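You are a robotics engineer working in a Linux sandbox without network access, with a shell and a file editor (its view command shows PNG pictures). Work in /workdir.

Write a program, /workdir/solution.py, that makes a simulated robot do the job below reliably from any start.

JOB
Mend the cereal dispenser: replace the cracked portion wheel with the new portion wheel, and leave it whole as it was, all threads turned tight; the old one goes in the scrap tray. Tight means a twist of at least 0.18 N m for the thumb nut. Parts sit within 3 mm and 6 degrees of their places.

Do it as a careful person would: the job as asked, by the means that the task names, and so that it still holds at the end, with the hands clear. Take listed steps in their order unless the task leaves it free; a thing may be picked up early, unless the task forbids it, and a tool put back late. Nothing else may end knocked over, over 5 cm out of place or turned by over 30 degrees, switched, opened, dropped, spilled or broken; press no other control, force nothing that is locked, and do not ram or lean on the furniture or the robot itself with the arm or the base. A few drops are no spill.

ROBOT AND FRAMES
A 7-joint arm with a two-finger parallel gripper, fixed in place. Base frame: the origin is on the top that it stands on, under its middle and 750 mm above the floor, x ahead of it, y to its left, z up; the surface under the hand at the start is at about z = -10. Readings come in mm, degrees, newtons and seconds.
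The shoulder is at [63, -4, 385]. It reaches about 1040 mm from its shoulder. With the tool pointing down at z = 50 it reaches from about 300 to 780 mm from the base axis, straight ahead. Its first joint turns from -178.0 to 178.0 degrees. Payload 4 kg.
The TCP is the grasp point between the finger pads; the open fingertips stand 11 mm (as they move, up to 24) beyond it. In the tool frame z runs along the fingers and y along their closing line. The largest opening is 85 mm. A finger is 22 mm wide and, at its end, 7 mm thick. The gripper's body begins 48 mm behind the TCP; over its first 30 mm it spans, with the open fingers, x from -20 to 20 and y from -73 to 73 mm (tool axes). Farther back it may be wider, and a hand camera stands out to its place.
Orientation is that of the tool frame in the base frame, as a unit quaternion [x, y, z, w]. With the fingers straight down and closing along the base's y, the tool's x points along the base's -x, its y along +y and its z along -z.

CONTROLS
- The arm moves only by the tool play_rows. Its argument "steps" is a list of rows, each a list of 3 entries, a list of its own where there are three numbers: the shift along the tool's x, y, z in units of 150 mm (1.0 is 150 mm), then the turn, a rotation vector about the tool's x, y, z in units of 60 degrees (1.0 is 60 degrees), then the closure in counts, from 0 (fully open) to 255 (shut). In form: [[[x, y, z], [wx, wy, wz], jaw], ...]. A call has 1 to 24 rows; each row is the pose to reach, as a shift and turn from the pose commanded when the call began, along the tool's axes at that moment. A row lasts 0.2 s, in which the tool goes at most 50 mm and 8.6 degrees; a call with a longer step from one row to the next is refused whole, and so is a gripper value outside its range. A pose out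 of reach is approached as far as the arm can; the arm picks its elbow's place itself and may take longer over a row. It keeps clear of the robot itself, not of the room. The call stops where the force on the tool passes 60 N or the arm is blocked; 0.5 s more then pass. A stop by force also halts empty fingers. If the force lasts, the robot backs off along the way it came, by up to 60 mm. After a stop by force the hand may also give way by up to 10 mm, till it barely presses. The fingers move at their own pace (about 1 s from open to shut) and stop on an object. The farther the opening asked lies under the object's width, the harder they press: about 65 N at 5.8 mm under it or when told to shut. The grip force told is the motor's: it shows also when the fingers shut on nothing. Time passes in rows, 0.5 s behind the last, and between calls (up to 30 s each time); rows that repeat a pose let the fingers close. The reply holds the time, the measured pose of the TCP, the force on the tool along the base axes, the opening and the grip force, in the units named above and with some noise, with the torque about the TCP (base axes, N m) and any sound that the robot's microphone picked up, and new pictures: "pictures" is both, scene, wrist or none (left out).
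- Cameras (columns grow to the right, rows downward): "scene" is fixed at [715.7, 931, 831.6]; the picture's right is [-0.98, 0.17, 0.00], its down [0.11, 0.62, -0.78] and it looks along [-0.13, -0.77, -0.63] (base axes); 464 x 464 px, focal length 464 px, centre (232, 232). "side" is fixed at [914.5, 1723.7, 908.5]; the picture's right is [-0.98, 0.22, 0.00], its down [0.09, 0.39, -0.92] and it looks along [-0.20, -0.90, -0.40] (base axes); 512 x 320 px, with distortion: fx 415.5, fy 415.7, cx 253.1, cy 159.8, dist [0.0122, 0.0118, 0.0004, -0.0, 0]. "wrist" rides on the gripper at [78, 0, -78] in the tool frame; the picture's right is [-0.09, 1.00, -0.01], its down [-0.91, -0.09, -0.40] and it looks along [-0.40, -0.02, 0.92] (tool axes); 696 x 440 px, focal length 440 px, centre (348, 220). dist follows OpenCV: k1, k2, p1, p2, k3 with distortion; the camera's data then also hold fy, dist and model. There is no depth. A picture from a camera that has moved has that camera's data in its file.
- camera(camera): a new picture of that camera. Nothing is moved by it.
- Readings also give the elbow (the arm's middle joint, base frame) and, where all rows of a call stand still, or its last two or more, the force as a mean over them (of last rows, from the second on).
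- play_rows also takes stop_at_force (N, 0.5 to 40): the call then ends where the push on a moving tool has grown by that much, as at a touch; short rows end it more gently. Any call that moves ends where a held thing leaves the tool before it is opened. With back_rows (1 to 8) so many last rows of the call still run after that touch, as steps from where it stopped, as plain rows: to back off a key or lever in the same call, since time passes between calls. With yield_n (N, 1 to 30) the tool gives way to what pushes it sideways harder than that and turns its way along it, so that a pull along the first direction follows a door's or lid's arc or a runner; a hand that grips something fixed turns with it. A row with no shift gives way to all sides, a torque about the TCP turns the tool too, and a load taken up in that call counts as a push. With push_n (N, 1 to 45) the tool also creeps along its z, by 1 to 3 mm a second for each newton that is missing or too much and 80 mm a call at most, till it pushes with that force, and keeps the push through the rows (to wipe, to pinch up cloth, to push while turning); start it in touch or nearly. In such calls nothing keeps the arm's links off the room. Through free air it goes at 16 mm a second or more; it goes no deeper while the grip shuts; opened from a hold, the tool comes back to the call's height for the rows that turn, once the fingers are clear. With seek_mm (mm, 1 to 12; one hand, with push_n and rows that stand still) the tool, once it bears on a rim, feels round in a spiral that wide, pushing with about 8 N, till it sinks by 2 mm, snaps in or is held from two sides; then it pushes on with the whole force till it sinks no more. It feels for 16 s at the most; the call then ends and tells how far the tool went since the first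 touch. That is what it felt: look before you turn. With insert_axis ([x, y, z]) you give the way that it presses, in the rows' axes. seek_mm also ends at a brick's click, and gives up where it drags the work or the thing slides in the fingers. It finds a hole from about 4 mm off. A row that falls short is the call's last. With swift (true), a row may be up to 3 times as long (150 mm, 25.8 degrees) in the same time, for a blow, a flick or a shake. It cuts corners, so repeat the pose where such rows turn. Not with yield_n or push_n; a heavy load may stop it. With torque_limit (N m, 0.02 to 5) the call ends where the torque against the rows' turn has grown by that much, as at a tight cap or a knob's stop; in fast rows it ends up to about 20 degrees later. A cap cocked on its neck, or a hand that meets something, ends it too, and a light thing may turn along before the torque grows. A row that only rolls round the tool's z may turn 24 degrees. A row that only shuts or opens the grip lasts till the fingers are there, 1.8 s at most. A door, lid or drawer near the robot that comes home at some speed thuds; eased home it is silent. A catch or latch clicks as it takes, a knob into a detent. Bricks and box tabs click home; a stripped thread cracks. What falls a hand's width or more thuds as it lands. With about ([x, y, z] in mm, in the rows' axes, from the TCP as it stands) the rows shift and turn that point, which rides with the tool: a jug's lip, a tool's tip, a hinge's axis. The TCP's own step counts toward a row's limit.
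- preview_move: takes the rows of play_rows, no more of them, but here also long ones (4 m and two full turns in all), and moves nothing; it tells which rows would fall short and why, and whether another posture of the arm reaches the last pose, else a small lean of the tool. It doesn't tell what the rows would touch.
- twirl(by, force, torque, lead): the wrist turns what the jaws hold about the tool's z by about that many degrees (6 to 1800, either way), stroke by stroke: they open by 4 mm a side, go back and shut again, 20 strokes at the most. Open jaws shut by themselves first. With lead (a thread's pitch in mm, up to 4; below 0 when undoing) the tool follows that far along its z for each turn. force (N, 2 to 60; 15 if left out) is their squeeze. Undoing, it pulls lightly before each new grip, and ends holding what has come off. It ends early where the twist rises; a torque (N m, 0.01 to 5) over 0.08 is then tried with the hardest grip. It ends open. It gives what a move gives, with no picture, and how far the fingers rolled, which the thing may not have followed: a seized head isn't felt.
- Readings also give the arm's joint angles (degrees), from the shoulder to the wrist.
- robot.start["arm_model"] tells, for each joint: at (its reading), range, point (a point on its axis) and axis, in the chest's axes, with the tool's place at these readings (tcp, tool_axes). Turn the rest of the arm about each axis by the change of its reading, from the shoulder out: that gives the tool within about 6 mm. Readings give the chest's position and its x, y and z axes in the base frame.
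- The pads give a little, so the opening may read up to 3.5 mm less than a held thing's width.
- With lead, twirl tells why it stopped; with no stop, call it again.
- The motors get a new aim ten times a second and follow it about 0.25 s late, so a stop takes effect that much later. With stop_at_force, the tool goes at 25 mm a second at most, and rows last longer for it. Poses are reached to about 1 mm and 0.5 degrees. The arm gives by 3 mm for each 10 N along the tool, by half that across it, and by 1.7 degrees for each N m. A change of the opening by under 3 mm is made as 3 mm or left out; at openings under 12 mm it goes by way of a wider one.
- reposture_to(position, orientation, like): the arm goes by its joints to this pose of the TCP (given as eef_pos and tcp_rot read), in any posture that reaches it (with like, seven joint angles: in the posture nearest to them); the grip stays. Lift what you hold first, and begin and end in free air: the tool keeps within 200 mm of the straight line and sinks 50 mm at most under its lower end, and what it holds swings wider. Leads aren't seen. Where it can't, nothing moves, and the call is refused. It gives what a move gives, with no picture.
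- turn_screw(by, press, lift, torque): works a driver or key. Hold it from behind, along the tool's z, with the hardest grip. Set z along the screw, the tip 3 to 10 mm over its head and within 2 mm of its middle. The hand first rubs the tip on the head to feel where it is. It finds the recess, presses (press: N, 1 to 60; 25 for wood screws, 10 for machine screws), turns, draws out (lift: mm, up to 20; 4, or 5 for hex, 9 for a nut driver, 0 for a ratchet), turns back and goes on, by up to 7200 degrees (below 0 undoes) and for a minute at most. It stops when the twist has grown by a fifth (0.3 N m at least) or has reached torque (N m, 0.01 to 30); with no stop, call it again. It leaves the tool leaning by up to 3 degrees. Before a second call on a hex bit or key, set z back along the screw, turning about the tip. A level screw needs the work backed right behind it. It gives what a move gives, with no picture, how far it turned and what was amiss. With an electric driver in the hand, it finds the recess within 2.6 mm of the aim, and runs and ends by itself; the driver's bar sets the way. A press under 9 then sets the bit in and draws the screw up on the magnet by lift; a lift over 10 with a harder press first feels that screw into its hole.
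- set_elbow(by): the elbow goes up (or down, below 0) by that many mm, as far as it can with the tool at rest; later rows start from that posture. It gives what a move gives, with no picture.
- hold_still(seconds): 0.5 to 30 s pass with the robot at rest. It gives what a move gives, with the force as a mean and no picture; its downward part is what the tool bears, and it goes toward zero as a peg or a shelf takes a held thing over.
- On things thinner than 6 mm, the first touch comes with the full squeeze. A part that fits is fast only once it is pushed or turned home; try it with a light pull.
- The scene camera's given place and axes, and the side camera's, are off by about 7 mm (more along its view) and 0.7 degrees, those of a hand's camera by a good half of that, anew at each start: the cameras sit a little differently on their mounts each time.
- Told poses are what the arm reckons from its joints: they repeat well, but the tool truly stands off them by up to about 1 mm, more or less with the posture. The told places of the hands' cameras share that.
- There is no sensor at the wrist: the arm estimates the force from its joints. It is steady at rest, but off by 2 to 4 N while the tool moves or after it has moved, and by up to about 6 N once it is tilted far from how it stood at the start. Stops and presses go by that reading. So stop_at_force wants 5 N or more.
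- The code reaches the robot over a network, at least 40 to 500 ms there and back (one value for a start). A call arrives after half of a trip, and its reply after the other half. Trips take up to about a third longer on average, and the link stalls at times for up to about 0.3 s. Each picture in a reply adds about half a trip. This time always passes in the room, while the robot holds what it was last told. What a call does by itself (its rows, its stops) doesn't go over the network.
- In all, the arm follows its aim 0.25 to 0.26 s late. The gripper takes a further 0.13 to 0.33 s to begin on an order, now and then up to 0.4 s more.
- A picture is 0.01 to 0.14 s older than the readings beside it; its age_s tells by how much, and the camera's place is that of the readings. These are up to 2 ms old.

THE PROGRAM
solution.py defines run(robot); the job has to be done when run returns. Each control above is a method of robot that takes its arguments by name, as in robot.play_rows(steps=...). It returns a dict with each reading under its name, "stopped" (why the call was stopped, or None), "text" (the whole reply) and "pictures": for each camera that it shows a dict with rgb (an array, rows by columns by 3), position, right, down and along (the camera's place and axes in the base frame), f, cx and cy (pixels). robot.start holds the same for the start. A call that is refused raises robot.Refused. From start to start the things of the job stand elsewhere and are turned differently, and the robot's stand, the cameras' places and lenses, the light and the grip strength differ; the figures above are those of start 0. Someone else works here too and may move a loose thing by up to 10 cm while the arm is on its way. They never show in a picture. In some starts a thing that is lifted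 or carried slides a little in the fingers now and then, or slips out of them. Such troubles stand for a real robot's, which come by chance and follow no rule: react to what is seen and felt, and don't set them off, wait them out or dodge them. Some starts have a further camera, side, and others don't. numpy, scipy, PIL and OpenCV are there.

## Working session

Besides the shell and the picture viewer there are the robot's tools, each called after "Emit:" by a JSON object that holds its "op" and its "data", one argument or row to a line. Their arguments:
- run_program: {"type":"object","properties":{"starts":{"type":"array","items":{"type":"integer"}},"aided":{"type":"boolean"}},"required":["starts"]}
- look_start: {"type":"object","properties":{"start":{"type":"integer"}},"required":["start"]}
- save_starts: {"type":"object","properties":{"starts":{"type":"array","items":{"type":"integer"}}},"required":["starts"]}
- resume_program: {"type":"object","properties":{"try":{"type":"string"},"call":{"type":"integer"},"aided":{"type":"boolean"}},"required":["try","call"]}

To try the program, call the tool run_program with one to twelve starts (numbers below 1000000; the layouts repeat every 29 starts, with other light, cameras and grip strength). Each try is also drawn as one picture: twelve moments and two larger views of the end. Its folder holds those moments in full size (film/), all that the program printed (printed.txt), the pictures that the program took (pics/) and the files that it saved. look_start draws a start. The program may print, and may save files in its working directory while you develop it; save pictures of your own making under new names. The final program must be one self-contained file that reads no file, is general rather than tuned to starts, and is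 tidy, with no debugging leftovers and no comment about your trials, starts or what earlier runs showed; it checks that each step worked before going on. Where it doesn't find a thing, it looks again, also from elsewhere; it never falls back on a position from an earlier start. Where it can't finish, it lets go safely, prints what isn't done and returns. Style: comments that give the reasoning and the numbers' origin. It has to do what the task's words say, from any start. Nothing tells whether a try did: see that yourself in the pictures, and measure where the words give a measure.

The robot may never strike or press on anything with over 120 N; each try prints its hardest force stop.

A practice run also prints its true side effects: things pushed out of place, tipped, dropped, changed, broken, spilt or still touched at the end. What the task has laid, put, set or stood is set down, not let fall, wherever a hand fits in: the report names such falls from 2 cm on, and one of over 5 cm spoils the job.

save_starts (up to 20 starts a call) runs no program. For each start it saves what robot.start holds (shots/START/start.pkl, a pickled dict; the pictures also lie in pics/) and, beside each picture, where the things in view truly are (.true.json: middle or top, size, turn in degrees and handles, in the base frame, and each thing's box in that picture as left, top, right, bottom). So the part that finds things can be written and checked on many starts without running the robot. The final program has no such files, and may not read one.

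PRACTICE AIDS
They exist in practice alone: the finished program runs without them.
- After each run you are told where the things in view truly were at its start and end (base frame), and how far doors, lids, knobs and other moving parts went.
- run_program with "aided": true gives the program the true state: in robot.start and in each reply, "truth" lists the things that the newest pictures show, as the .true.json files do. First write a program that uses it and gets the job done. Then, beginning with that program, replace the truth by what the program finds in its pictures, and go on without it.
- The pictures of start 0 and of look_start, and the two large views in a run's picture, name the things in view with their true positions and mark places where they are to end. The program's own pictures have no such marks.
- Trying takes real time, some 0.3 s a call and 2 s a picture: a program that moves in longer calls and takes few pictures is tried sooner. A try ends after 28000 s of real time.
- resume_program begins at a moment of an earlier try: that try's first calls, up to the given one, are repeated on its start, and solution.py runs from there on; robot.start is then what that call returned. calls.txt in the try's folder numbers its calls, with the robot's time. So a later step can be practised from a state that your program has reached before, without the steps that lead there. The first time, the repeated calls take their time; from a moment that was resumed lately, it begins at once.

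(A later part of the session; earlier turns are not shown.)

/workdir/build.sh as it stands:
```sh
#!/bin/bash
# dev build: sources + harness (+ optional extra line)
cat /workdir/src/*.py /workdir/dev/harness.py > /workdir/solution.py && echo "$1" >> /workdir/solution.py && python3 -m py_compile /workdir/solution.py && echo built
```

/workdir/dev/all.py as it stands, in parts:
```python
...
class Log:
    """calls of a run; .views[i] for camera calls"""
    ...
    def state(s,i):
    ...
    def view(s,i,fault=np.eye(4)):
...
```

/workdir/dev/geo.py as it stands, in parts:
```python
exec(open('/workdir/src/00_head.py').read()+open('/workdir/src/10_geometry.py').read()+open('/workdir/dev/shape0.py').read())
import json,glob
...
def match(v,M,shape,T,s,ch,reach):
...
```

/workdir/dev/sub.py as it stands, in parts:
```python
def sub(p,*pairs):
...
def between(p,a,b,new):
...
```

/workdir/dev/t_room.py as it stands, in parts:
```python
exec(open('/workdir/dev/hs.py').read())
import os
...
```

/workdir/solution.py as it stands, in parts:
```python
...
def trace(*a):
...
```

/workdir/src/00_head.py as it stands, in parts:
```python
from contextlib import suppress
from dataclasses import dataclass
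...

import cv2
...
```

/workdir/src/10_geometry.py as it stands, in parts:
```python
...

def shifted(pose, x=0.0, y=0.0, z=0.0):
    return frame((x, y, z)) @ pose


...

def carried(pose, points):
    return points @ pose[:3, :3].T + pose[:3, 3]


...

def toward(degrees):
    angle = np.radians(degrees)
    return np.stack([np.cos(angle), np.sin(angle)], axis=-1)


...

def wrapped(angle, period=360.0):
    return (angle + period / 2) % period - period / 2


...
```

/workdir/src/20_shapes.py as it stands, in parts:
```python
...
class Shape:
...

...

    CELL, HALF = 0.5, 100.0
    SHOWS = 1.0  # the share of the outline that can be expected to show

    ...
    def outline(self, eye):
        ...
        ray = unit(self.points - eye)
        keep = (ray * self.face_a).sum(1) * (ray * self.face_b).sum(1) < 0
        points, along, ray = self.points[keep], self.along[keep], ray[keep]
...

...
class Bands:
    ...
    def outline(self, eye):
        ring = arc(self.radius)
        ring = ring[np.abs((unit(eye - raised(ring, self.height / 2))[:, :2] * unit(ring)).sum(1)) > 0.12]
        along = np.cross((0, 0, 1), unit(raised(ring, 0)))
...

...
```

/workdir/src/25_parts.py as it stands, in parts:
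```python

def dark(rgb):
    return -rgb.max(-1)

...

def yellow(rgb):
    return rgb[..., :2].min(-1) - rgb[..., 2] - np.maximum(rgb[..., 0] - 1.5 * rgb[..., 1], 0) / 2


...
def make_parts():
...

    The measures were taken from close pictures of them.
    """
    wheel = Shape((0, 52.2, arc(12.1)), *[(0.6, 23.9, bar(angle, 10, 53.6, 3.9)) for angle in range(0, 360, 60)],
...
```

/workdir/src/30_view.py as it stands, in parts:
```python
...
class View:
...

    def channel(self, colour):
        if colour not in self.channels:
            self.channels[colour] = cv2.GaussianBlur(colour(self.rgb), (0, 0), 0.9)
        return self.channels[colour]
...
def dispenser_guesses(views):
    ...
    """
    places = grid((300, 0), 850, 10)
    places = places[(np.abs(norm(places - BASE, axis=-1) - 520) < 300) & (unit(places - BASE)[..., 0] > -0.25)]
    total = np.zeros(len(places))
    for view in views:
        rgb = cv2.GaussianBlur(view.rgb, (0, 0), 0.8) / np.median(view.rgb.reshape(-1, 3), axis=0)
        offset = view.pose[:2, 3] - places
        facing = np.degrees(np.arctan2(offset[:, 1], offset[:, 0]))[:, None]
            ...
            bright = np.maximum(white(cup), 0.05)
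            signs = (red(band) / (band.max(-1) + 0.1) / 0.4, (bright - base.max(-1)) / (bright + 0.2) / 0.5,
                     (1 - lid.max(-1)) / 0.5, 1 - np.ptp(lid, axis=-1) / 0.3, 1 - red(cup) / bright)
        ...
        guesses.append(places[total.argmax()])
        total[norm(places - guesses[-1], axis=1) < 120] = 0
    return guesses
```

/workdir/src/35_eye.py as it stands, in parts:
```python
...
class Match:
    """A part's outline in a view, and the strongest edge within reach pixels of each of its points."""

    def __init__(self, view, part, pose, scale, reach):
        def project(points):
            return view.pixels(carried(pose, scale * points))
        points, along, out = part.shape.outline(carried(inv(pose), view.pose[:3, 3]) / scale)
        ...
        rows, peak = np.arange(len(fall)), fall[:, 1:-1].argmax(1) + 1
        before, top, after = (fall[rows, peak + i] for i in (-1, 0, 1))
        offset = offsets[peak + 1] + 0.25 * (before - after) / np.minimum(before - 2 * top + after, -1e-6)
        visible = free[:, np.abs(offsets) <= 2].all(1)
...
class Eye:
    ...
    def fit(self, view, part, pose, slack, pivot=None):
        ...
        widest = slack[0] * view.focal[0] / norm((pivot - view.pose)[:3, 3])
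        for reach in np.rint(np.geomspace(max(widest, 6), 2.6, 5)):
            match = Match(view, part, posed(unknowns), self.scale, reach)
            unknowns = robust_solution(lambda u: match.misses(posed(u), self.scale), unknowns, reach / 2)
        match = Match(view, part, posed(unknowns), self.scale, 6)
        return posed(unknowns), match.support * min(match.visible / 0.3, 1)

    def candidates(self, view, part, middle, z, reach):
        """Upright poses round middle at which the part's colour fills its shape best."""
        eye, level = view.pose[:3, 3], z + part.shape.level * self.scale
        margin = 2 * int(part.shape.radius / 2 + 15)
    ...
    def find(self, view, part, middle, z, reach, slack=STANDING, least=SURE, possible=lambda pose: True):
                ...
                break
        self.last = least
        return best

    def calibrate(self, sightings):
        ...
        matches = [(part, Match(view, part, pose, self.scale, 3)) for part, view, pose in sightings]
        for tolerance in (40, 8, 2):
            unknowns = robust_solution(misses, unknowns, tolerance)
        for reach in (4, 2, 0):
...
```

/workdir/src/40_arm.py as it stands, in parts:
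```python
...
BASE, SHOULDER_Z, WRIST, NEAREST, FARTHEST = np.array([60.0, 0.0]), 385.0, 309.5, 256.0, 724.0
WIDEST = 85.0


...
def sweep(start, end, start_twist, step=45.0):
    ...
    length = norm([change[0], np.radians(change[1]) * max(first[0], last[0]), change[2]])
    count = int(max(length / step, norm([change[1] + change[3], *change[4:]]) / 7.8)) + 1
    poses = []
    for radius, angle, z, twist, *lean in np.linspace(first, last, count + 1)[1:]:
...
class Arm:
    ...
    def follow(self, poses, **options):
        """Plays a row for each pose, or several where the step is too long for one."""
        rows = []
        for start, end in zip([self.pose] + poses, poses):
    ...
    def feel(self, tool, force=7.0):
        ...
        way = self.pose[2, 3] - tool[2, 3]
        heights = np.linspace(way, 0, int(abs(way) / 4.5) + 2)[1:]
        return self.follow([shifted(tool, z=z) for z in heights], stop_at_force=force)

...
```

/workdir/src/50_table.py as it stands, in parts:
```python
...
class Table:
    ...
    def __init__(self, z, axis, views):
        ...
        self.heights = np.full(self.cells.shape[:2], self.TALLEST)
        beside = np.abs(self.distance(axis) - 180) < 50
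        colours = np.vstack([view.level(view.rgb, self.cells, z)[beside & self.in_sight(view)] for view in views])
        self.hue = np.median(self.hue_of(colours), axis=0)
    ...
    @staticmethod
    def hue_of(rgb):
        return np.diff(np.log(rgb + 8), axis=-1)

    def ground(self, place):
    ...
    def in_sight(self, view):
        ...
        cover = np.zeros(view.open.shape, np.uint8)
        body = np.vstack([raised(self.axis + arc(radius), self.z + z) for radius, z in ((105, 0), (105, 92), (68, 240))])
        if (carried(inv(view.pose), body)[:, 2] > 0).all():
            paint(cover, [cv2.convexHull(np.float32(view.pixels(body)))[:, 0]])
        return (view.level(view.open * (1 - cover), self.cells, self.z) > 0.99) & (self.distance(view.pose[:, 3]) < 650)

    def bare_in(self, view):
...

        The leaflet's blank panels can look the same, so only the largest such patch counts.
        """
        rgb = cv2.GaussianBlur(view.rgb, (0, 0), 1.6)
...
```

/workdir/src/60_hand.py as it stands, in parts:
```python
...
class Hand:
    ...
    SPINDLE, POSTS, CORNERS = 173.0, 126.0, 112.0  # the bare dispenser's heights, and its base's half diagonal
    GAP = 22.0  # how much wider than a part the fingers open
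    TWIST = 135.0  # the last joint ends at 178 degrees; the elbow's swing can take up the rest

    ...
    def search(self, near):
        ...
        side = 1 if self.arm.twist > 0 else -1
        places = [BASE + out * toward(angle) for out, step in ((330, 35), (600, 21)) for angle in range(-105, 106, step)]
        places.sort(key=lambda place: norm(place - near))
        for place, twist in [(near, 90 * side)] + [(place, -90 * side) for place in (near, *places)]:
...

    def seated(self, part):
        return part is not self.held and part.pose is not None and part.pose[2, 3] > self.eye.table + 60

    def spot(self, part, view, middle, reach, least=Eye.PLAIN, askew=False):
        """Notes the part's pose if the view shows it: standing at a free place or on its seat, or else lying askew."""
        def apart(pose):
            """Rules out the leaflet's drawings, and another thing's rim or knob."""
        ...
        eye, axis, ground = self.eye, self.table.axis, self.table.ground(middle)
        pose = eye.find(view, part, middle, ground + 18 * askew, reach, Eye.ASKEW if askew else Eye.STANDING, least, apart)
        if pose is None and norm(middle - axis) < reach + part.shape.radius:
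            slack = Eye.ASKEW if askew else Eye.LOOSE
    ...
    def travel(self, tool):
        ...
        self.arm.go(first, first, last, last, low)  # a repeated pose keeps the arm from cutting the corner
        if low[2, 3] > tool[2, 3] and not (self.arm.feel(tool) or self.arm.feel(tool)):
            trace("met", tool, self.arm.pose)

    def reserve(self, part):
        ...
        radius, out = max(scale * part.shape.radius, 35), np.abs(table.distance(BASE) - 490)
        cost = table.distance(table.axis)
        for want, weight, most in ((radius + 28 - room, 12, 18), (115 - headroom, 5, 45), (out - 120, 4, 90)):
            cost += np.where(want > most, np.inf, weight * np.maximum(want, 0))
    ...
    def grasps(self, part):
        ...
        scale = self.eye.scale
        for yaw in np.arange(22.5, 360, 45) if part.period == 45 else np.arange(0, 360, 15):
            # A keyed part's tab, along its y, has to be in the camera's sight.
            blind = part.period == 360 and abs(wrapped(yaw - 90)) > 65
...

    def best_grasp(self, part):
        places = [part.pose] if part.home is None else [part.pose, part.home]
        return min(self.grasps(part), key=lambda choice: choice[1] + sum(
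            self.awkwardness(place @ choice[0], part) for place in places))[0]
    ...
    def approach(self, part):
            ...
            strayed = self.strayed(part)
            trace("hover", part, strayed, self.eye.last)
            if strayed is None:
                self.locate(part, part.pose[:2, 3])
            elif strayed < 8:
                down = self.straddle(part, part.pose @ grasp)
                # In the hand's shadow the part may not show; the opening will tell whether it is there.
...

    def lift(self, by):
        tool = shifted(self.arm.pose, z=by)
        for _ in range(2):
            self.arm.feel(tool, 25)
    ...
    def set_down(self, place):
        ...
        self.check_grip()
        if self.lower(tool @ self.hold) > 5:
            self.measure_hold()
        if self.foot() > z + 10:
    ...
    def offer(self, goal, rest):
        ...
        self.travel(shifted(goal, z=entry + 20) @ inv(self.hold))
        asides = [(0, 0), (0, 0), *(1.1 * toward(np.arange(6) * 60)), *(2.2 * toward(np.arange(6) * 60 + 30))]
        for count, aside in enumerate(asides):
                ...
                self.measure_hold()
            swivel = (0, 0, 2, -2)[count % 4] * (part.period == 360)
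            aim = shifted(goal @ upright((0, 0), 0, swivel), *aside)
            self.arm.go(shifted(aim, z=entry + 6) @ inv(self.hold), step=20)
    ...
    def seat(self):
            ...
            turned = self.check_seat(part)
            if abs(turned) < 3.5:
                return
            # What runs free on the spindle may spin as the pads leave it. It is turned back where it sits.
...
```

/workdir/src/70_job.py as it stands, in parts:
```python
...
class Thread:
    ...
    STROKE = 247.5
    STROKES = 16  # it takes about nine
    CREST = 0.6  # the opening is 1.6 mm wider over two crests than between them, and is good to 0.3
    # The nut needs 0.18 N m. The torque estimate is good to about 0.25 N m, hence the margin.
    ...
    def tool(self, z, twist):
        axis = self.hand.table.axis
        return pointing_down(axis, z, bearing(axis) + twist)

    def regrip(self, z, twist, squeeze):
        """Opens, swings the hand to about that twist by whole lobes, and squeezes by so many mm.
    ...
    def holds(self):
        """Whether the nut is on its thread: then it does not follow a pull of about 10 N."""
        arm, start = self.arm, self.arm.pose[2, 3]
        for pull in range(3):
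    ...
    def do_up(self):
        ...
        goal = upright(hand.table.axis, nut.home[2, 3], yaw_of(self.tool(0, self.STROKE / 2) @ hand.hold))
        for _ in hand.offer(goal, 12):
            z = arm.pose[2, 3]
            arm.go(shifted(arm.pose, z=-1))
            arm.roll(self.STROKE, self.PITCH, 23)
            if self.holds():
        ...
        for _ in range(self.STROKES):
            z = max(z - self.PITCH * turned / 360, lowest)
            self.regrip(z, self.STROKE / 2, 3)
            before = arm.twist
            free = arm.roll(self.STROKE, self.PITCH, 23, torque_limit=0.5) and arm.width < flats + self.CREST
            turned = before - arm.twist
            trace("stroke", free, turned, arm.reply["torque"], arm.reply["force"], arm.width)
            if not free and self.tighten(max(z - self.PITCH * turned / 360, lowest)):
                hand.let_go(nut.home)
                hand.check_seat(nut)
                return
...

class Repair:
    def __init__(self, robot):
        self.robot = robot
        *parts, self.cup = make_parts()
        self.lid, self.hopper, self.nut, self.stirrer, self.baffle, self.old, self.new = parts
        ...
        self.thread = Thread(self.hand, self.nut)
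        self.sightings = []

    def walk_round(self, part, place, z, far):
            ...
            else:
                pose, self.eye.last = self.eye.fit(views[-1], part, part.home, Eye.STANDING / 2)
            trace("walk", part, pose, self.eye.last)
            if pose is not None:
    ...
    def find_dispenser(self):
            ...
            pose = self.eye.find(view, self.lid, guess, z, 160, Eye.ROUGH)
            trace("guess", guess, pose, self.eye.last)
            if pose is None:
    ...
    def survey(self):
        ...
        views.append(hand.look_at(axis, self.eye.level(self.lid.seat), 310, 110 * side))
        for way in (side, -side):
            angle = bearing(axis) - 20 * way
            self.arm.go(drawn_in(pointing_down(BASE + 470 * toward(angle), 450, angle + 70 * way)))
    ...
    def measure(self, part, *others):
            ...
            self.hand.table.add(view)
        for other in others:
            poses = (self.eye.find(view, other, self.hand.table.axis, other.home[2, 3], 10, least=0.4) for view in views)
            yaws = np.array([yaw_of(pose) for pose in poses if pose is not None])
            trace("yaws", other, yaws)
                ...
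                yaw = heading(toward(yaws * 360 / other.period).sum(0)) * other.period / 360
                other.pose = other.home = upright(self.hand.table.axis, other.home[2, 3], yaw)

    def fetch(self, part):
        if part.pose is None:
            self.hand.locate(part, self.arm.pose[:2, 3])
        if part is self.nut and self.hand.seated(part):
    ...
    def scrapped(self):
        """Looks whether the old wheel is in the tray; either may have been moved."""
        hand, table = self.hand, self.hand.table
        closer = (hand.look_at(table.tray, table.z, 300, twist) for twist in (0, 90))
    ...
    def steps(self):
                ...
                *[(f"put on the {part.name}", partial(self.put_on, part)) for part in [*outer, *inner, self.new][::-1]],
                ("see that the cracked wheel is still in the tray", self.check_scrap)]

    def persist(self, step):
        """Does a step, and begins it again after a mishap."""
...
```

```bash
cd /workdir && cp -r src src_v1 && cat > /tmp/ed1.py <<'E'
import sys; sys.path.insert(0,'/workdir/dev')
from sub import *
S='/workdir/src/'
s=open(S+'00_head.py').read()
open(S+'00_head.py','w').write('''"""Mends the cereal dispenser.

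The dispenser is a stack round one upright spindle: portion wheel, baffle plate, stirrer and thumb nut,
with the hopper and its lid over them. The stack is taken down onto bare places of the table, the cracked
wheel is stood in the scrap tray, and the stack is built up again on the new wheel.

- Finding: the room's cameras only hint at the dispenser's place. Everything is measured with the hand's
  camera, by fitting the parts' outlines to the edges in its pictures. Its own mounting error, the table's
  height and the dispenser's size come from seeing the same parts from several sides.
- Handling: a loose part is looked at again just before it is gripped, as someone may have moved it, and
  again in the fingers before it is seated, as it may have slid. Parts are lowered by touch.
- Checking: the opening tells whether a part is held, a picture whether it sits, a pull whether the nut
  is on its thread, and the torque whether it is tight. A step that fails is begun again with a search.

Lengths are in mm, angles in degrees, poses are 4 x 4 matrices in the base frame unless said otherwise.
"""

'''+s)

sub(S+'10_geometry.py',
('def shifted(pose, x=0.0, y=0.0, z=0.0):\n','def shifted(pose, x=0.0, y=0.0, z=0.0):\n    """The pose moved along the base\'s axes."""\n'),
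('def carried(pose, points):\n','def carried(pose, points):\n    """Points that are given in the pose\'s own axes, in the frame that the pose is given in."""\n'),
('def toward(degrees):\n','def toward(degrees):\n    """The level unit vector of a heading."""\n'),
('def wrapped(angle, period=360.0):\n','def wrapped(angle, period=360.0):\n    """The angle, brought within half a period of 0."""\n'))

sub(S+'20_shapes.py',
('    CELL, HALF = 0.5, 100.0\n','    CELL, HALF = 0.5, 100.0  # the maps of its top and bottom: a close picture\'s pixel, and room for the widest part\n'),
('''        keep = (ray * self.face_a)''','''        # An edge is on the outline if just one of its faces is seen, and a ray that passes it hits nothing else.
        keep = (ray * self.face_a)'''),
('''        ring = ring[np.abs(''','''        # Where the wall is seen edge on, within 7 degrees, a band's two rims run together.
        ring = ring[np.abs('''))

sub(S+'25_parts.py',
('def dark(rgb):\n','''# Each of these is higher on things of its colour. Only steps in them are used, so the light hardly matters.

def dark(rgb):
'''),
('def yellow(rgb):\n','def yellow(rgb):\n    """The last term sets it off against the red tray."""\n'),
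('''    The measures were taken from close pictures of them.
''','''    The measures are those of the model of dispenser, taken from close pictures. All parts but the hopper
    are gripped by a hub or knob in their middle; the hopper is too wide for that and is pinched by its wall.
'''))

sub(S+'30_view.py',
('''    def channel(self, colour):
''','''    def channel(self, colour):
        """The picture in one of the colour measures, smoothed by about a pixel against the grain."""
'''),
('''    places = grid((300, 0), 850, 10)
''','''    places = grid((300, 0), 850, 10)  # of these, the ones within the arm's reach are tried
'''),
('''        rgb = cv2.GaussianBlur(view.rgb, (0, 0), 0.8) / np.median(view.rgb.reshape(-1, 3), axis=0)
''','''        rgb = cv2.GaussianBlur(view.rgb, (0, 0), 0.8) / np.median(view.rgb.reshape(-1, 3), axis=0)  # without its cast
'''),
('''            signs = (red(band)''','''            # Each sign is scaled to be about 1 where the colours are as they should be.
            signs = (red(band)'''),
('''axis=1) < 120] = 0
''','''axis=1) < 120] = 0  # the dispenser's width
'''))

sub(S+'35_eye.py',
('''    """A part's outline in a view, and the strongest edge within reach pixels of each of its points."""
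''','''    """A part's outline in a view, and the strongest edge within reach pixels of each of its points.

    support is the share of the visible outline that has its edge within 1.6 pixels, the pictures' blur.
    """
'''),
('''        before, top, after = (fall[rows, peak + i] for i in (-1, 0, 1))
''','''        before, top, after = (fall[rows, peak + i] for i in (-1, 0, 1))  # a parabola through these finds the peak
'''),
('''        for reach in np.rint(np.geomspace(max(widest, 6), 2.6, 5)):
''','''        for reach in np.rint(np.geomspace(max(widest, 6), 2.6, 5)):  # from the whole slack down to 3 pixels
'''),
('''        return posed(unknowns), match.support * min(match.visible / 0.3, 1)
''','''        return posed(unknowns), match.support * min(match.visible / 0.3, 1)  # a short piece of outline fits anywhere
'''),
('''        """Upright poses round middle at which the part's colour fills its shape best."""
''','''        """Upright poses round middle at which the part's colour fills its shape best, on a map of 2 mm cells."""
'''),
('        self.last = least\n',''),
('''        for tolerance in (40, 8, 2):
''','''        for tolerance in (40, 8, 2):  # pixels; the views disagree by tens of them at first
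'''))

sub(S+'40_arm.py',
('WIDEST = 85.0\n','WIDEST = 85.0  # the largest opening\n'),
('''    count = int(max(length / step, norm([change[1] + change[3], *change[4:]]) / 7.8)) + 1
''','''    count = int(max(length / step, norm([change[1] + change[3], *change[4:]]) / 7.8)) + 1  # a row may turn by 8.6
'''),
('''        """Plays a row for each pose, or several where the step is too long for one."""
''','''        """Plays a row for each pose, or several where the step is too long for one (50 mm, 8.6 degrees)."""
'''),
('''        heights = np.linspace(way, 0, int(abs(way) / 4.5) + 2)[1:]
''','''        heights = np.linspace(way, 0, int(abs(way) / 4.5) + 2)[1:]  # such moves make 5 mm a row at most
'''))

sub(S+'50_table.py',
('''        beside = np.abs(self.distance(axis) - 180) < 50
''','''        beside = np.abs(self.distance(axis) - 180) < 50  # most of a ring round the dispenser is bare top
'''),
('''    def hue_of(rgb):
''','''    def hue_of(rgb):
        """The ratios of the colours, which shadows leave alone."""
'''),
('''        body = np.vstack([raised(self.axis + arc(radius), self.z + z) for radius, z in ((105, 0), (105, 92), (68, 240))])
''','''        rings = ((105, 0), (105, 92), (68, 240))  # the radius and height of its foot, its base's top and its lid
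        body = np.vstack([raised(self.axis + arc(radius), self.z + z) for radius, z in rings])
'''),
('''        return (view.level(view.open * (1 - cover), self.cells, self.z) > 0.99) & (self.distance(view.pose[:, 3]) < 650)
''','''        near = self.distance(view.pose[:, 3]) < 650  # farther off the top is seen at too flat an angle
        return near & (view.level(view.open * (1 - cover), self.cells, self.z) > 0.99)
'''),
('''        The leaflet's blank panels can look the same, so only the largest such patch counts.
''','''        Its brightness and hue vary by a few percent with the grain. The leaflet's blank panels can look
        the same, so only the largest such patch counts, and only if it is larger than they are.
'''))

sub(S+'60_hand.py',
('''    GAP = 22.0  # how much wider than a part the fingers open
''','''    GAP = 22.0  # how much wider than a part the fingers open: ample for a miss, yet they pass between its neighbours
'''),
('''        places = [BASE + out * toward(angle) for out, step in ((330, 35), (600, 21)) for angle in range(-105, 106, step)]
''','''        rings = ((330, 35), (600, 21))  # radius and step: about 200 mm apart, half a view's height from 440 mm
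        places = [BASE + out * toward(angle) for out, step in rings for angle in range(-105, 106, step)]
'''),
('''        """Notes the part's pose if the view shows it: standing at a free place or on its seat, or else lying askew."""
''','''        """Notes the part's pose if the view shows it at a free place or on its seat, standing or else askew."""
'''),
('''        pose = eye.find(view, part, middle, ground + 18 * askew, reach, Eye.ASKEW if askew else Eye.STANDING, least, apart)
''','''        z, slack = (ground + 18, Eye.ASKEW) if askew else (ground, Eye.STANDING)  # 18 is half a low thing's height
        pose = eye.find(view, part, middle, z, reach, slack, least, apart)
'''),
('''    def seated(self, part):
''','''    def seated(self, part):
        """Whether it is up on the dispenser, whose lowest seat is 90 mm over the table."""
'''),
('''        if low[2, 3] > tool[2, 3] and not (self.arm.feel(tool) or self.arm.feel(tool)):
            trace("met", tool, self.arm.pose)
''','''        if low[2, 3] > tool[2, 3] and not self.arm.feel(tool):
            self.arm.feel(tool)  # the first stop may have been the estimate's noise
'''),
('''        cost = table.distance(table.axis)
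''','''        # The cost is the way from the dispenser, plus what is wanting of 28 mm round the part, of 115 mm for
        # the hand and its camera, and of the easy reach from 370 to 610 mm. Each want has a limit.
        cost = table.distance(table.axis)
'''),
('''        for yaw in np.arange(22.5, 360, 45) if part.period == 45 else np.arange(0, 360, 15):
''','''        for yaw in np.arange(22.5, 360, 45) if part.period == 45 else np.arange(0, 360, 15):  # the nut: between lobes
'''),
('''    def best_grasp(self, part):
''','''    def best_grasp(self, part):
        """The grasp that suits both the part's place and its seat."""
'''),
('trace("hover", part, strayed, self.eye.last)','trace("hover", part, strayed)'),
('''            elif strayed < 8:
''','''            elif strayed < 8:  # a small miss is made up on the way down
'''),
('''    def lift(self, by):
''','''    def lift(self, by):
        """Draws the part straight up. It weighs 2 N or so; a pull of 25 N means that it is caught."""
'''),
('''        if self.lower(tool @ self.hold) > 5:
''','''        if self.lower(tool @ self.hold) > 5:  # it has either slid in the fingers or met something
'''),
('''        asides = [(0, 0)''','''        # The seats leave about 1 mm of play, so the tries lie about that far apart.
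        asides = [(0, 0)'''),
('''            swivel = (0, 0, 2, -2)[count % 4] * (part.period == 360)
''','''            swivel = (0, 0, 2, -2)[count % 4] * (part.period == 360)  # a tab may have caught on a post
'''),
('''            if abs(turned) < 3.5:
''','''            if abs(turned) < 3.5:  # well within the job's 6 degrees
'''))

sub(S+'70_job.py',
('''    STROKES = 16  # it takes about nine
''','''    STROKES = 16  # LENGTH takes ten; the rest allows for pads that slip
'''),
('''        """Whether the nut is on its thread: then it does not follow a pull of about 10 N."""
''','''        """Whether the nut is on its thread. Then it resists a pull, and the arm gives instead of rising."""
'''),
('''        for _ in hand.offer(goal, 12):
            z = arm.pose[2, 3]
            arm.go(shifted(arm.pose, z=-1))
''','''        for _ in hand.offer(goal, self.LENGTH + 4):
            z = arm.pose[2, 3]
            arm.go(shifted(arm.pose, z=-1))  # 3 N more, so that the thread takes
'''),
('''            z = max(z - self.PITCH * turned / 360, lowest)
            self.regrip(z, self.STROKE / 2, 3)
            before = arm.twist
''','''            z = max(z - self.PITCH * turned / 360, lowest)
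            # A fast stroke runs on after its stop, so the grip is light: the pads slip before the thread strips.
            self.regrip(z, self.STROKE / 2, 3)
            before = arm.twist
'''),
('''                hand.let_go(nut.home)
''','''                if z > lowest + self.LENGTH / 2:
                    raise Trouble("the thumb nut jams high on its thread")
                hand.let_go(nut.home)
'''),
('''class Repair:
''','''class Repair:
    """The steps of the job."""

'''),
('''        self.sightings = []
''','''        self.sightings = []  # what Eye.calibrate goes by
'''),
('''                pose, self.eye.last = self.eye.fit(''','''                pose, _ = self.eye.fit('''),
('trace("walk", part, pose, self.eye.last)','trace("walk", part, pose)'),
('trace("guess", guess, pose, self.eye.last)','trace("guess", guess, pose)'),
('''        for way in (side, -side):
''','''        for way in (side, -side):  # a high view of the table on either side of the dispenser
'''),
('''        for other in others:
            poses = (self.eye.find(view, other, self.hand.table.axis, other.home[2, 3], 10, least=0.4) for view in views)
''','''        axis = self.hand.table.axis
        for other in others:  # they are known to be there and are partly hidden, so less support will do
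            poses = (self.eye.find(view, other, axis, other.home[2, 3], 10, least=0.4) for view in views)
'''),
('''upright(self.hand.table.axis, other.home[2, 3], yaw)''','''upright(axis, other.home[2, 3], yaw)'''),
('''    def fetch(self, part):
''','''    def fetch(self, part):
        """Gets a part into the fingers, wherever it is."""
'''),
('''        """Looks whether the old wheel is in the tray; either may have been moved."""
''','''        """Looks whether the old wheel stands in the tray, where it can't be 35 mm off the middle."""
'''),
('"see that the cracked wheel is still in the tray"','"leave the cracked wheel in the tray"'))
between(S+'70_job.py','    def persist(self, step):',None,'''    def persist(self, name, step):
        """Does a step, and begins it again after a mishap. True once it has worked; the hand ends empty."""
        for _ in range(5):
            try:
                step()
                return True
            except Trouble as trouble:
                print(f"Could not {name}: {trouble}.")
                trace("trouble", str(trouble))
                with suppress(Trouble):
                    self.hand.recover()
        return False


def run(robot):
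    repair = Repair(robot)
    steps = repair.steps()
    for count, (name, step) in enumerate(steps):
        if repair.persist(name, step):
            continue
        # A lost old wheel is no reason to leave the dispenser in pieces; the last step looks for it again.
        if step != repair.scrap or repair.hand.seated(repair.old):
            print("Giving up. Not done: " + "; ".join(name for name, _ in steps[count:]) + ".")
            return
    print("The dispenser is mended, and the cracked wheel is in the scrap tray.")
''')
E
python3 /tmp/ed1.py && cat > final.sh <<'E'
#!/bin/bash
cat /workdir/src/*.py | grep -v '^ *trace(' > /workdir/solution.py && python3 -m py_compile /workdir/solution.py && echo final built
awk 'length > 120 {print FILENAME": "FNR}' /workdir/solution.py; grep -n "trace\|\.last\b\|truth\|pickle" /workdir/solution.py
E
chmod +x final.sh && ./final.sh; wc -l solution.py; python3 -m pyflakes solution.py 2>&1 | head; python3 -m pycodestyle --max-line-length=120 solution.py 2>&1 | head
```

```text
final built
1542 solution.py
python3.13: No module named pyflakes
python3.13: No module named pycodestyle
```

```bash
cd /workdir && ./build.sh "
_guesses = dispenser_guesses
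def dispenser_guesses(views):
    g = _guesses(views[:1]); axis = np.array(TAP.truth['hopper lid']['centre'][:2])
    return [x for x in g if norm(x - axis) > 200]
_steps = Repair.steps
def _one(self):
    def show(): print('axis', self.hand.table.axis, 'scale %.3f table %.1f' % (self.eye.scale, self.eye.table), 'wheel', self.new.pose[:2, 3], 'tray', self.hand.table.tray)
    return _steps(self)[:1] + [('show', show)]
Repair.steps = _one
"
```

```text
built
```

Emit:
{"op": "run_program", "data": {
  "starts": [16,22,5,13],
  "aided": true
}}

```text
start 16: the program ran to its end; ended at 91 s after 43 calls; force stops 0; side effects: none; picture: runs/038_start16/film.png
truly, at the start (base frame, mm): portion wheel middle [403.0, 501.0, 26.0], turned 26.0 degrees; baffle plate middle [224.0, 423.0, 127.0], turned 52.0 degrees; cereal stirrer middle [238.0, 426.0, 153.0], turned 52.0 degrees; cereal hopper middle [231.0, 418.0, 176.0], turned 52.0 degrees; hopper lid middle [231.0, 418.0, 241.0], turned 52.0 degrees; thumb nut middle [231.0, 418.0, 172.0], turned 52.0 degrees; cracked portion wheel middle [231.0, 418.0, 117.0], turned 52.0 degrees; scrap top [305.0, 648.0, 4.0], turned 85.0 degrees; leaflet middle [-137.0, 298.0, 127.0], turned 56.0 degrees
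truly, at the end (base frame, mm): portion wheel middle [403.0, 501.0, 26.0], turned 26.0 degrees; baffle plate middle [224.0, 423.0, 127.0], turned 52.0 degrees; cereal stirrer middle [238.0, 426.0, 153.0], turned 52.0 degrees; cereal hopper middle [231.0, 418.0, 176.0], turned 52.0 degrees; hopper lid middle [231.0, 418.0, 241.0], turned 52.0 degrees; thumb nut middle [231.0, 418.0, 172.0], turned 52.0 degrees; cracked portion wheel middle [231.0, 418.0, 117.0], turned 52.0 degrees; scrap top [305.0, 648.0, 4.0], turned 85.0 degrees
axis [231.04 417.6 ] scale 0.999 table 1.2 wheel [402.79 500.77] tray [305.68 647.56]
The dispenser is mended, and the cracked wheel is in the scrap tray.
real 78 s, cpu 11, calls 43

start 22: the program ran to its end; ended at 112 s after 59 calls; force stops 0; side effects: none; picture: runs/038_start22/film.png
truly, at the start (base frame, mm): portion wheel middle [455.0, 321.0, 20.0], turned 30.0 degrees; baffle plate middle [609.0, 412.0, 120.0], turned -127.0 degrees; cereal stirrer middle [596.0, 409.0, 146.0], turned -127.0 degrees; cereal hopper middle [602.0, 417.0, 169.0], turned -127.0 degrees; hopper lid middle [602.0, 417.0, 233.0], turned -127.0 degrees; thumb nut middle [602.0, 417.0, 164.0], turned -127.0 degrees; cracked portion wheel middle [602.0, 417.0, 110.0], turned -127.0 degrees; scrap top [455.0, 44.0, -2.0], turned -128.0 degrees
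truly, at the end (base frame, mm): portion wheel middle [455.0, 321.0, 20.0], turned 30.0 degrees; baffle plate middle [609.0, 412.0, 120.0], turned -127.0 degrees; cereal stirrer middle [596.0, 409.0, 146.0], turned -127.0 degrees; cereal hopper middle [602.0, 417.0, 169.0], turned -127.0 degrees; hopper lid middle [602.0, 417.0, 233.0], turned -127.0 degrees; thumb nut middle [602.0, 417.0, 164.0], turned -127.0 degrees; cracked portion wheel middle [602.0, 417.0, 110.0], turned -127.0 degrees; scrap top [455.0, 44.0, -2.0], turned -128.0 degrees
axis [601.83 417.17] scale 0.995 table -5.7 wheel [455.33 321.  ] tray [454.64  43.84]
The dispenser is mended, and the cracked wheel is in the scrap tray.
real 98 s, cpu 12, calls 59

start 5: the program ran to its end; ended at 55 s after 35 calls; force stops 0; side effects: none; picture: runs/038_start5/film.png
truly, at the start (base frame, mm): portion wheel middle [500.0, 223.0, 24.0], turned 9.0 degrees; baffle plate middle [330.0, 259.0, 117.0], turned 11.0 degrees; cereal stirrer middle [341.0, 253.0, 142.0], turned 11.0 degrees; cereal hopper middle [332.0, 251.0, 163.0], turned 11.0 degrees; hopper lid middle [332.0, 251.0, 223.0], turned 11.0 degrees; thumb nut middle [332.0, 251.0, 159.0], turned 11.0 degrees; cracked portion wheel middle [332.0, 251.0, 108.0], turned 11.0 degrees; scrap top [588.0, 436.0, 3.0], turned 0.0 degrees
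truly, at the end (base frame, mm): portion wheel middle [500.0, 223.0, 24.0], turned 9.0 degrees; baffle plate middle [330.0, 259.0, 117.0], turned 11.0 degrees; cereal stirrer middle [341.0, 253.0, 142.0], turned 11.0 degrees; cereal hopper middle [332.0, 251.0, 163.0], turned 11.0 degrees; hopper lid middle [332.0, 251.0, 223.0], turned 11.0 degrees; thumb nut middle [332.0, 251.0, 159.0], turned 11.0 degrees; cracked portion wheel middle [332.0, 251.0, 108.0], turned 11.0 degrees; scrap top [588.0, 436.0, 3.0], turned 0.0 degrees
axis [331.85 251.2 ] scale 0.937 table -1.0 wheel [500.26 223.2 ] tray [589.7  438.25]
The dispenser is mended, and the cracked wheel is in the scrap tray.
real 52 s, cpu 8, calls 35

start 13: the program ran to its end; ended at 102 s after 58 calls; force stops 0; side effects: none; picture: runs/038_start13/film.png
truly, at the start (base frame, mm): portion wheel middle [224.0, 444.0, 19.0], turned -116.0 degrees; baffle plate middle [197.0, 632.0, 119.0], turned -85.0 degrees; cereal stirrer middle [190.0, 621.0, 145.0], turned -85.0 degrees; cereal hopper middle [189.0, 631.0, 168.0], turned -85.0 degrees; hopper lid middle [189.0, 631.0, 232.0], turned -85.0 degrees; thumb nut middle [189.0, 631.0, 163.0], turned -85.0 degrees; cracked portion wheel middle [189.0, 631.0, 109.0], turned -85.0 degrees; scrap top [462.0, 374.0, -3.0], turned -69.0 degrees
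truly, at the end (base frame, mm): portion wheel middle [224.0, 444.0, 19.0], turned -116.0 degrees; baffle plate middle [197.0, 632.0, 119.0], turned -85.0 degrees; cereal stirrer middle [190.0, 621.0, 145.0], turned -85.0 degrees; cereal hopper middle [189.0, 631.0, 168.0], turned -85.0 degrees; hopper lid middle [189.0, 631.0, 232.0], turned -85.0 degrees; thumb nut middle [189.0, 631.0, 163.0], turned -85.0 degrees; cracked portion wheel middle [189.0, 631.0, 109.0], turned -85.0 degrees; scrap top [462.0, 374.0, -3.0], turned -69.0 degrees
axis [188.33 631.5 ] scale 0.994 table -5.7 wheel [222.65 444.01] tray [462.36 375.61]
The dispenser is mended, and the cracked wheel is in the scrap tray.
real 90 s, cpu 12, calls 58
```

```bash
cd /workdir && cat runs/029_start56/printed.txt | head -5; ./build.sh "DROPS.update({'cracked wheel': (1,)})"
```

```text
   [183] t=389 STOP test drop of new wheel in row 10 of 14
the arm did not arrive: test drop of new wheel in row 10 of ; trying again
the new wheel is not between the fingers; trying again
the new wheel is not between the fingers; trying again
the new wheel is not between the fingers; trying again
built
```

Emit:
{"op": "run_program", "data": {
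  "starts": [77,56,39,48],
  "aided": true
}}

```text
start 77: the program ran to its end; ended at 772 s after 388 calls; force stops 0; side effects: none; picture: runs/039_start77/film.png
truly, at the start (base frame, mm): portion wheel middle [490.0, 117.0, 17.0], turned -88.0 degrees; baffle plate middle [616.0, 238.0, 115.0], turned -136.0 degrees; cereal stirrer middle [603.0, 237.0, 140.0], turned -136.0 degrees; cereal hopper middle [610.0, 244.0, 162.0], turned -136.0 degrees; hopper lid middle [610.0, 244.0, 225.0], turned -136.0 degrees; thumb nut middle [610.0, 244.0, 158.0], turned -136.0 degrees; cracked portion wheel middle [610.0, 244.0, 105.0], turned -136.0 degrees; scrap top [595.0, -44.0, -5.0], turned -156.0 degrees
truly, at the end (base frame, mm): portion wheel middle [611.0, 245.0, 105.0], turned -137.0 degrees; baffle plate middle [617.0, 239.0, 115.0], turned -136.0 degrees; cereal stirrer middle [602.0, 238.0, 140.0], turned -140.0 degrees; cereal hopper middle [611.0, 245.0, 162.0], turned -137.0 degrees; hopper lid middle [611.0, 245.0, 225.0], turned -139.0 degrees; thumb nut middle [610.0, 244.0, 158.0], turned -134.0 degrees; cracked portion wheel middle [595.0, -46.0, 20.0], turned -24.0 degrees; scrap top [594.0, -47.0, -5.0], turned -156.0 degrees; scrap tray middle [594.0, -47.0, 5.0], turned -156.0 degrees
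   [170] t=371 STOP test drop of cracked wheel in row 11 of 21
Could not scrap the cracked wheel: the arm did not arrive: test drop of cracked wheel in row 11 of 21.
The dispenser is mended, and the cracked wheel is in the scrap tray.
real 773 s, cpu 21, calls 386

start 56: the program ran to its end; ended at 682 s after 375 calls; force stops 0; side effects: none; picture: runs/039_start56/film.png
truly, at the start (base frame, mm): portion wheel middle [472.0, 248.0, 23.0], turned 123.0 degrees; baffle plate middle [286.0, 310.0, 119.0], turned 7.0 degrees; cereal stirrer middle [297.0, 303.0, 144.0], turned 7.0 degrees; cereal hopper middle [287.0, 302.0, 166.0], turned 7.0 degrees; hopper lid middle [287.0, 302.0, 228.0], turned 7.0 degrees; thumb nut middle [287.0, 302.0, 161.0], turned 7.0 degrees; cracked portion wheel middle [287.0, 302.0, 109.0], turned 7.0 degrees; scrap top [680.0, 358.0, 2.0], turned 7.0 degrees; leaflet middle [-12.0, 527.0, 121.0], turned 16.0 degrees
truly, at the end (base frame, mm): portion wheel middle [287.0, 302.0, 109.0], turned 127.0 degrees; baffle plate middle [286.0, 311.0, 119.0], turned 7.0 degrees; cereal stirrer middle [297.0, 303.0, 144.0], turned 7.0 degrees; cereal hopper middle [287.0, 302.0, 166.0], turned 6.0 degrees; hopper lid middle [287.0, 302.0, 228.0], turned 4.0 degrees; thumb nut middle [287.0, 302.0, 161.0], turned 122.0 degrees; cracked portion wheel middle [682.0, 356.0, 27.0], turned -11.0 degrees; scrap top [680.0, 358.0, 2.0], turned 7.0 degrees; scrap tray middle [680.0, 358.0, 14.0], turned 7.0 degrees; cross divider middle [868.0, 387.0, 23.0], turned -17.0 degrees; handle board middle [897.0, 484.0, 64.0], turned -17.0 degrees; cross divider middle [883.0, 435.0, 23.0], turned -17.0 degrees; divider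 rest middle [883.0, 435.0, 7.0], turned -17.0 degrees
   [11] t=17 STOP stopped in row 10: the arm was blocked (arm near the robot's body); the commanded pose is 
Could not find the dispenser, the new wheel and the tray: the arm did not arrive: stopped in row 10: the arm was blocked (arm near the robot's body); the commanded pose is now the measured one.
   [160] t=342 STOP test drop of cracked wheel in row 17 of 21
Could not scrap the cracked wheel: the arm did not arrive: test drop of cracked wheel in row 17 of 21.
The dispenser is mended, and the cracked wheel is in the scrap tray.
real 705 s, cpu 18, calls 373

start 39: the program ran to its end; ended at 2839 s after 914 calls; force stops 0; side effects: cd wheel old was dropped, not set down; picture: runs/039_start39/film.png
truly, at the start (base frame, mm): portion wheel middle [400.0, 62.0, 23.0], turned -95.0 degrees; baffle plate middle [573.0, 111.0, 122.0], turned -145.0 degrees; cereal stirrer middle [560.0, 113.0, 148.0], turned -145.0 degrees; cereal hopper middle [568.0, 118.0, 171.0], turned -145.0 degrees; hopper lid middle [568.0, 118.0, 234.0], turned -145.0 degrees; thumb nut middle [568.0, 118.0, 166.0], turned -145.0 degrees; cracked portion wheel middle [568.0, 118.0, 112.0], turned -145.0 degrees; scrap top [436.0, -149.0, 1.0], turned -158.0 degrees
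truly, at the end (base frame, mm): portion wheel middle [569.0, 118.0, 112.0], turned -148.0 degrees; baffle plate middle [574.0, 111.0, 122.0], turned -145.0 degrees; cereal stirrer middle [560.0, 113.0, 148.0], turned -147.0 degrees; cereal hopper middle [569.0, 118.0, 171.0], turned -147.0 degrees; hopper lid middle [569.0, 119.0, 234.0], turned -145.0 degrees; thumb nut middle [568.0, 118.0, 166.0], turned 51.0 degrees; cracked portion wheel middle [421.0, -141.0, 29.0], turned 28.0 degrees; scrap top [436.0, -150.0, 1.0], turned -158.0 degrees; blueberry jar middle [-253.0, -567.0, 41.0], turned -145.0 degrees; caramel sauce bottle middle [-326.0, -618.0, 63.0], turned -145.0 degrees; cinnamon shaker middle [-312.0, -499.0, 40.0], turned -145.0 degrees; leaflet middle [-217.0, -820.0, 127.0], turned -145.0 degrees; sugar shaker middle [-386.0, -550.0, 40.0], turned -145.0 degrees; caddy base middle [-177.0, -386.0, 22.0], turned -145.0 degrees; handle board middle [40.0, -377.0, 73.0], turned 159.0 degrees
   [161] t=375 STOP test drop of cracked wheel in row 4 of 13
Could not scrap the cracked wheel: the arm did not arrive: test drop of cracked wheel in row 4 of 13.
Could not scrap the cracked wheel: the cracked wheel is nowhere to be seen.
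Could not scrap the cracked wheel: the cracked wheel is nowhere to be seen.
Could not scrap the cracked wheel: the cracked wheel is nowhere to be seen.
Could not scrap the cracked wheel: the cracked wheel is nowhere to be seen.
Could not leave the cracked wheel in the tray: the cracked wheel is nowhere to be seen.
Could not leave the cracked wheel in the tray: the cracked wheel is nowhere to be seen.
Could not leave the cracked wheel in the tray: the cracked wheel is nowhere to be seen.
Could not leave the cracked wheel in the tray: the cracked wheel is nowhere to be seen.
Could not leave the cracked wheel in the tray: the cracked wheel is nowhere to be seen.
Giving up. Not done: leave the cracked wheel in the tray.
real 2638 s, cpu 713, calls 912

start 48: the program ran to its end; ended at 2949 s after 865 calls; force stops 0; side effects: cd wheel old was dropped, not set down; picture: runs/039_start48/film.png
truly, at the start (base frame, mm): portion wheel middle [490.0, 117.0, 17.0], turned -88.0 degrees; baffle plate middle [616.0, 238.0, 115.0], turned -136.0 degrees; cereal stirrer middle [603.0, 237.0, 140.0], turned -136.0 degrees; cereal hopper middle [610.0, 244.0, 162.0], turned -136.0 degrees; hopper lid middle [610.0, 244.0, 225.0], turned -136.0 degrees; thumb nut middle [610.0, 244.0, 158.0], turned -136.0 degrees; cracked portion wheel middle [610.0, 244.0, 105.0], turned -136.0 degrees; scrap top [595.0, -44.0, -5.0], turned -156.0 degrees
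truly, at the end (base frame, mm): portion wheel middle [611.0, 244.0, 105.0], turned -138.0 degrees; baffle plate middle [616.0, 238.0, 115.0], turned -137.0 degrees; cereal stirrer middle [604.0, 237.0, 140.0], turned -135.0 degrees; cereal hopper middle [610.0, 244.0, 162.0], turned -136.0 degrees; hopper lid middle [611.0, 244.0, 225.0], turned -137.0 degrees; thumb nut middle [610.0, 244.0, 158.0], turned -45.0 degrees; cracked portion wheel middle [852.0, -199.0, 49.0], turned 159.0 degrees; scrap top [595.0, -44.0, -5.0], turned -156.0 degrees; caramel sauce bottle middle [-161.0, -621.0, 52.0], turned -136.0 degrees; sugar shaker middle [-231.0, -563.0, 34.0], turned -136.0 degrees; cinnamon shaker middle [-165.0, -501.0, 34.0], turned -136.0 degrees; blueberry jar middle [-96.0, -559.0, 32.0], turned -136.0 degrees; leaflet middle [-22.0, -804.0, 121.0], turned -136.0 degrees; caddy base middle [-49.0, -369.0, 16.0], turned -136.0 degrees
   [166] t=424 STOP test drop of cracked wheel in row 9 of 21
Could not scrap the cracked wheel: the arm did not arrive: test drop of cracked wheel in row 9 of 21.
Could not scrap the cracked wheel: the cracked wheel is nowhere to be seen.
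Could not scrap the cracked wheel: the cracked wheel is nowhere to be seen.
Could not scrap the cracked wheel: the cracked wheel is nowhere to be seen.
Could not scrap the cracked wheel: the cracked wheel is nowhere to be seen.
Could not leave the cracked wheel in the tray: the cracked wheel is nowhere to be seen.
Could not leave the cracked wheel in the tray: the cracked wheel is nowhere to be seen.
Could not leave the cracked wheel in the tray: the cracked wheel is nowhere to be seen.
Could not leave the cracked wheel in the tray: the cracked wheel is nowhere to be seen.
Could not leave the cracked wheel in the tray: the cracked wheel is nowhere to be seen.
Giving up. Not done: leave the cracked wheel in the tray.
real 2798 s, cpu 776, calls 863
```

```bash
cd /workdir && cat > /tmp/j.py <<'E'
exec(open('/workdir/dev/all.py').read())
for d in sys.argv[3:]:
    L=Log(d); print(d)
    for i,(n,kw,r) in enumerate(L.log):
        if int(sys.argv[1])<=i<=int(sys.argv[2]) and 'eef_pos' in r and n!='camera':
            p,w=L.state(i); print(i,n[:4],len(kw.get('steps',[])),p[:3,3].round(),'tw%.0f tilt%.0f'%(twist_of(p),180-tilt_of(p)),'wr',wrist_of(p).round(),round(norm(wrist_of(p))),np.round(r['joint angles']),(r.get('stopped') or '')[:30])
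E
python3 /tmp/j.py 0 22 039_start56; python3 /tmp/j.py 8 14 031_start85; grep -l "blocked" runs/*/printed.txt; python3 dev/tl.py 039_start77 -t | grep "stirrer" | cut -c1-130
```

```text
039_start56
0 star 0 [106. 427. 432.] tw96 tilt0 wr [ 46. 427. 356.] 558 [82. 16. -2. 82.  1. 81. 96.] 
1 play 1 [106. 427. 432.] tw96 tilt0 wr [ 46. 427. 356.] 558 [82. 16. -2. 82.  1. 81. 96.] 
2 play 2 [106. 427. 430.] tw96 tilt0 wr [ 46. 427. 354.] 557 [82. 16. -2. 82.  1. 81. 96.] 
3 play 6 [260. 301. 421.] tw104 tilt0 wr [199. 300. 345.] 499 [ 62.   7.   7.  96.  -1.  77. 105.] 
5 play 5 [321. 273. 349.] tw95 tilt20 wr [345. 208. 255.] 477 [ 44.  17.  17. 101. -24.  73. 124.] 
7 play 13 [289. 296. 326.] tw-0 tilt0 wr [228. 297. 250.] 450 [ 77.  15.  31. 107.  -8.  60.   9.] 
9 play 13 [337. 270. 344.] tw-83 tilt20 wr [361. 204. 250.] 484 [ 64.  23.  48. 100. -34.  79. -44.] 
11 play 11 [284. 318. 347.] tw-46 tilt11 wr [179. 353. 266.] 477 [ 81.  16.  23. 101.   5.  65. -52.] stopped in row 10: the arm was
12 play 12 [284. 317. 397.] tw-46 tilt10 wr [180. 352. 316.] 506 [ 81.  13.  23.  95.   6.  74. -52.] 
13 play 1 [284. 318. 400.] tw-46 tilt10 wr [180. 352. 319.] 508 [ 81.  13.  23.  94.   6.  75. -52.] 
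14 play 3 [285. 317. 431.] tw-46 tilt0 wr [224. 317. 355.] 526 [ 74.  11.  24.  91.  -4.  79. -41.] 
15 play 10 [324. 256. 420.] tw-104 tilt0 wr [264. 256. 344.] 504 [ 75.   9.  37.  96.  -5.  77. -97.] 
17 play 5 [255. 334. 348.] tw-95 tilt20 wr [110. 396. 254.] 484 [  83.   18.   12.  100.   16.   70. -114.] 
19 play 13 [278. 308. 327.] tw-0 tilt0 wr [218. 309. 251.] 454 [ 51.  15.  -5. 105.   2.  60.  -2.] 
21 play 13 [241. 336. 343.] tw83 tilt20 wr [ 95. 398. 249.] 479 [ 60.  20. -22.  99.  26.  74.  53.] 
031_start85
9 play 13 [323. 265. 348.] tw-83 tilt20 wr [347. 202. 254.] 475 [ 29.  17.  -1. 101. -19.  71. -60.] 
11 play 11 [263. 322. 352.] tw-34 tilt20 wr [117. 385. 258.] 478 [ 62.  18. -14. 100.  24.  72. -63.] 
13 play 12 [300. 262. 422.] tw-104 tilt0 wr [241. 262. 347.] 497 [  47.    7.    0.   96.   -0.   77. -104.] 
runs/018_start39/printed.txt
runs/018_start41/printed.txt
runs/018_start42/printed.txt
runs/027_start56/printed.txt
runs/027_start64/printed.txt
runs/039_start56/printed.txt
    52 yaws stirrer [103.52 103.49 103.6 ]
    131 hover stirrer 0
    134 gripped stirrer (609.8 244.6 129.7 y-16.5 t0.0)
    137 down stirrer (396.2 0.2 -9.3 y-89.7 t0.1) -9.35
    249 hover stirrer 1.14
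    253 gripped stirrer (396.6 0.1 -9.3 y-87.1 t0.0)
    256 hold stirrer (609.2 244.1 180.7 y-16.0 t0.1) (609.6 244.0 181.8 y-15.8 t0.3) 0.847
    258 offer stirrer 0 0.669 (610.7 244.8 130.7 y-16.3 t0.2)
    263 seated stirrer (610.1 244.2 130.0 y-16.5 t0.0) (610.5 244.8 130.6 y-19.8 t0.2) 0.842
```

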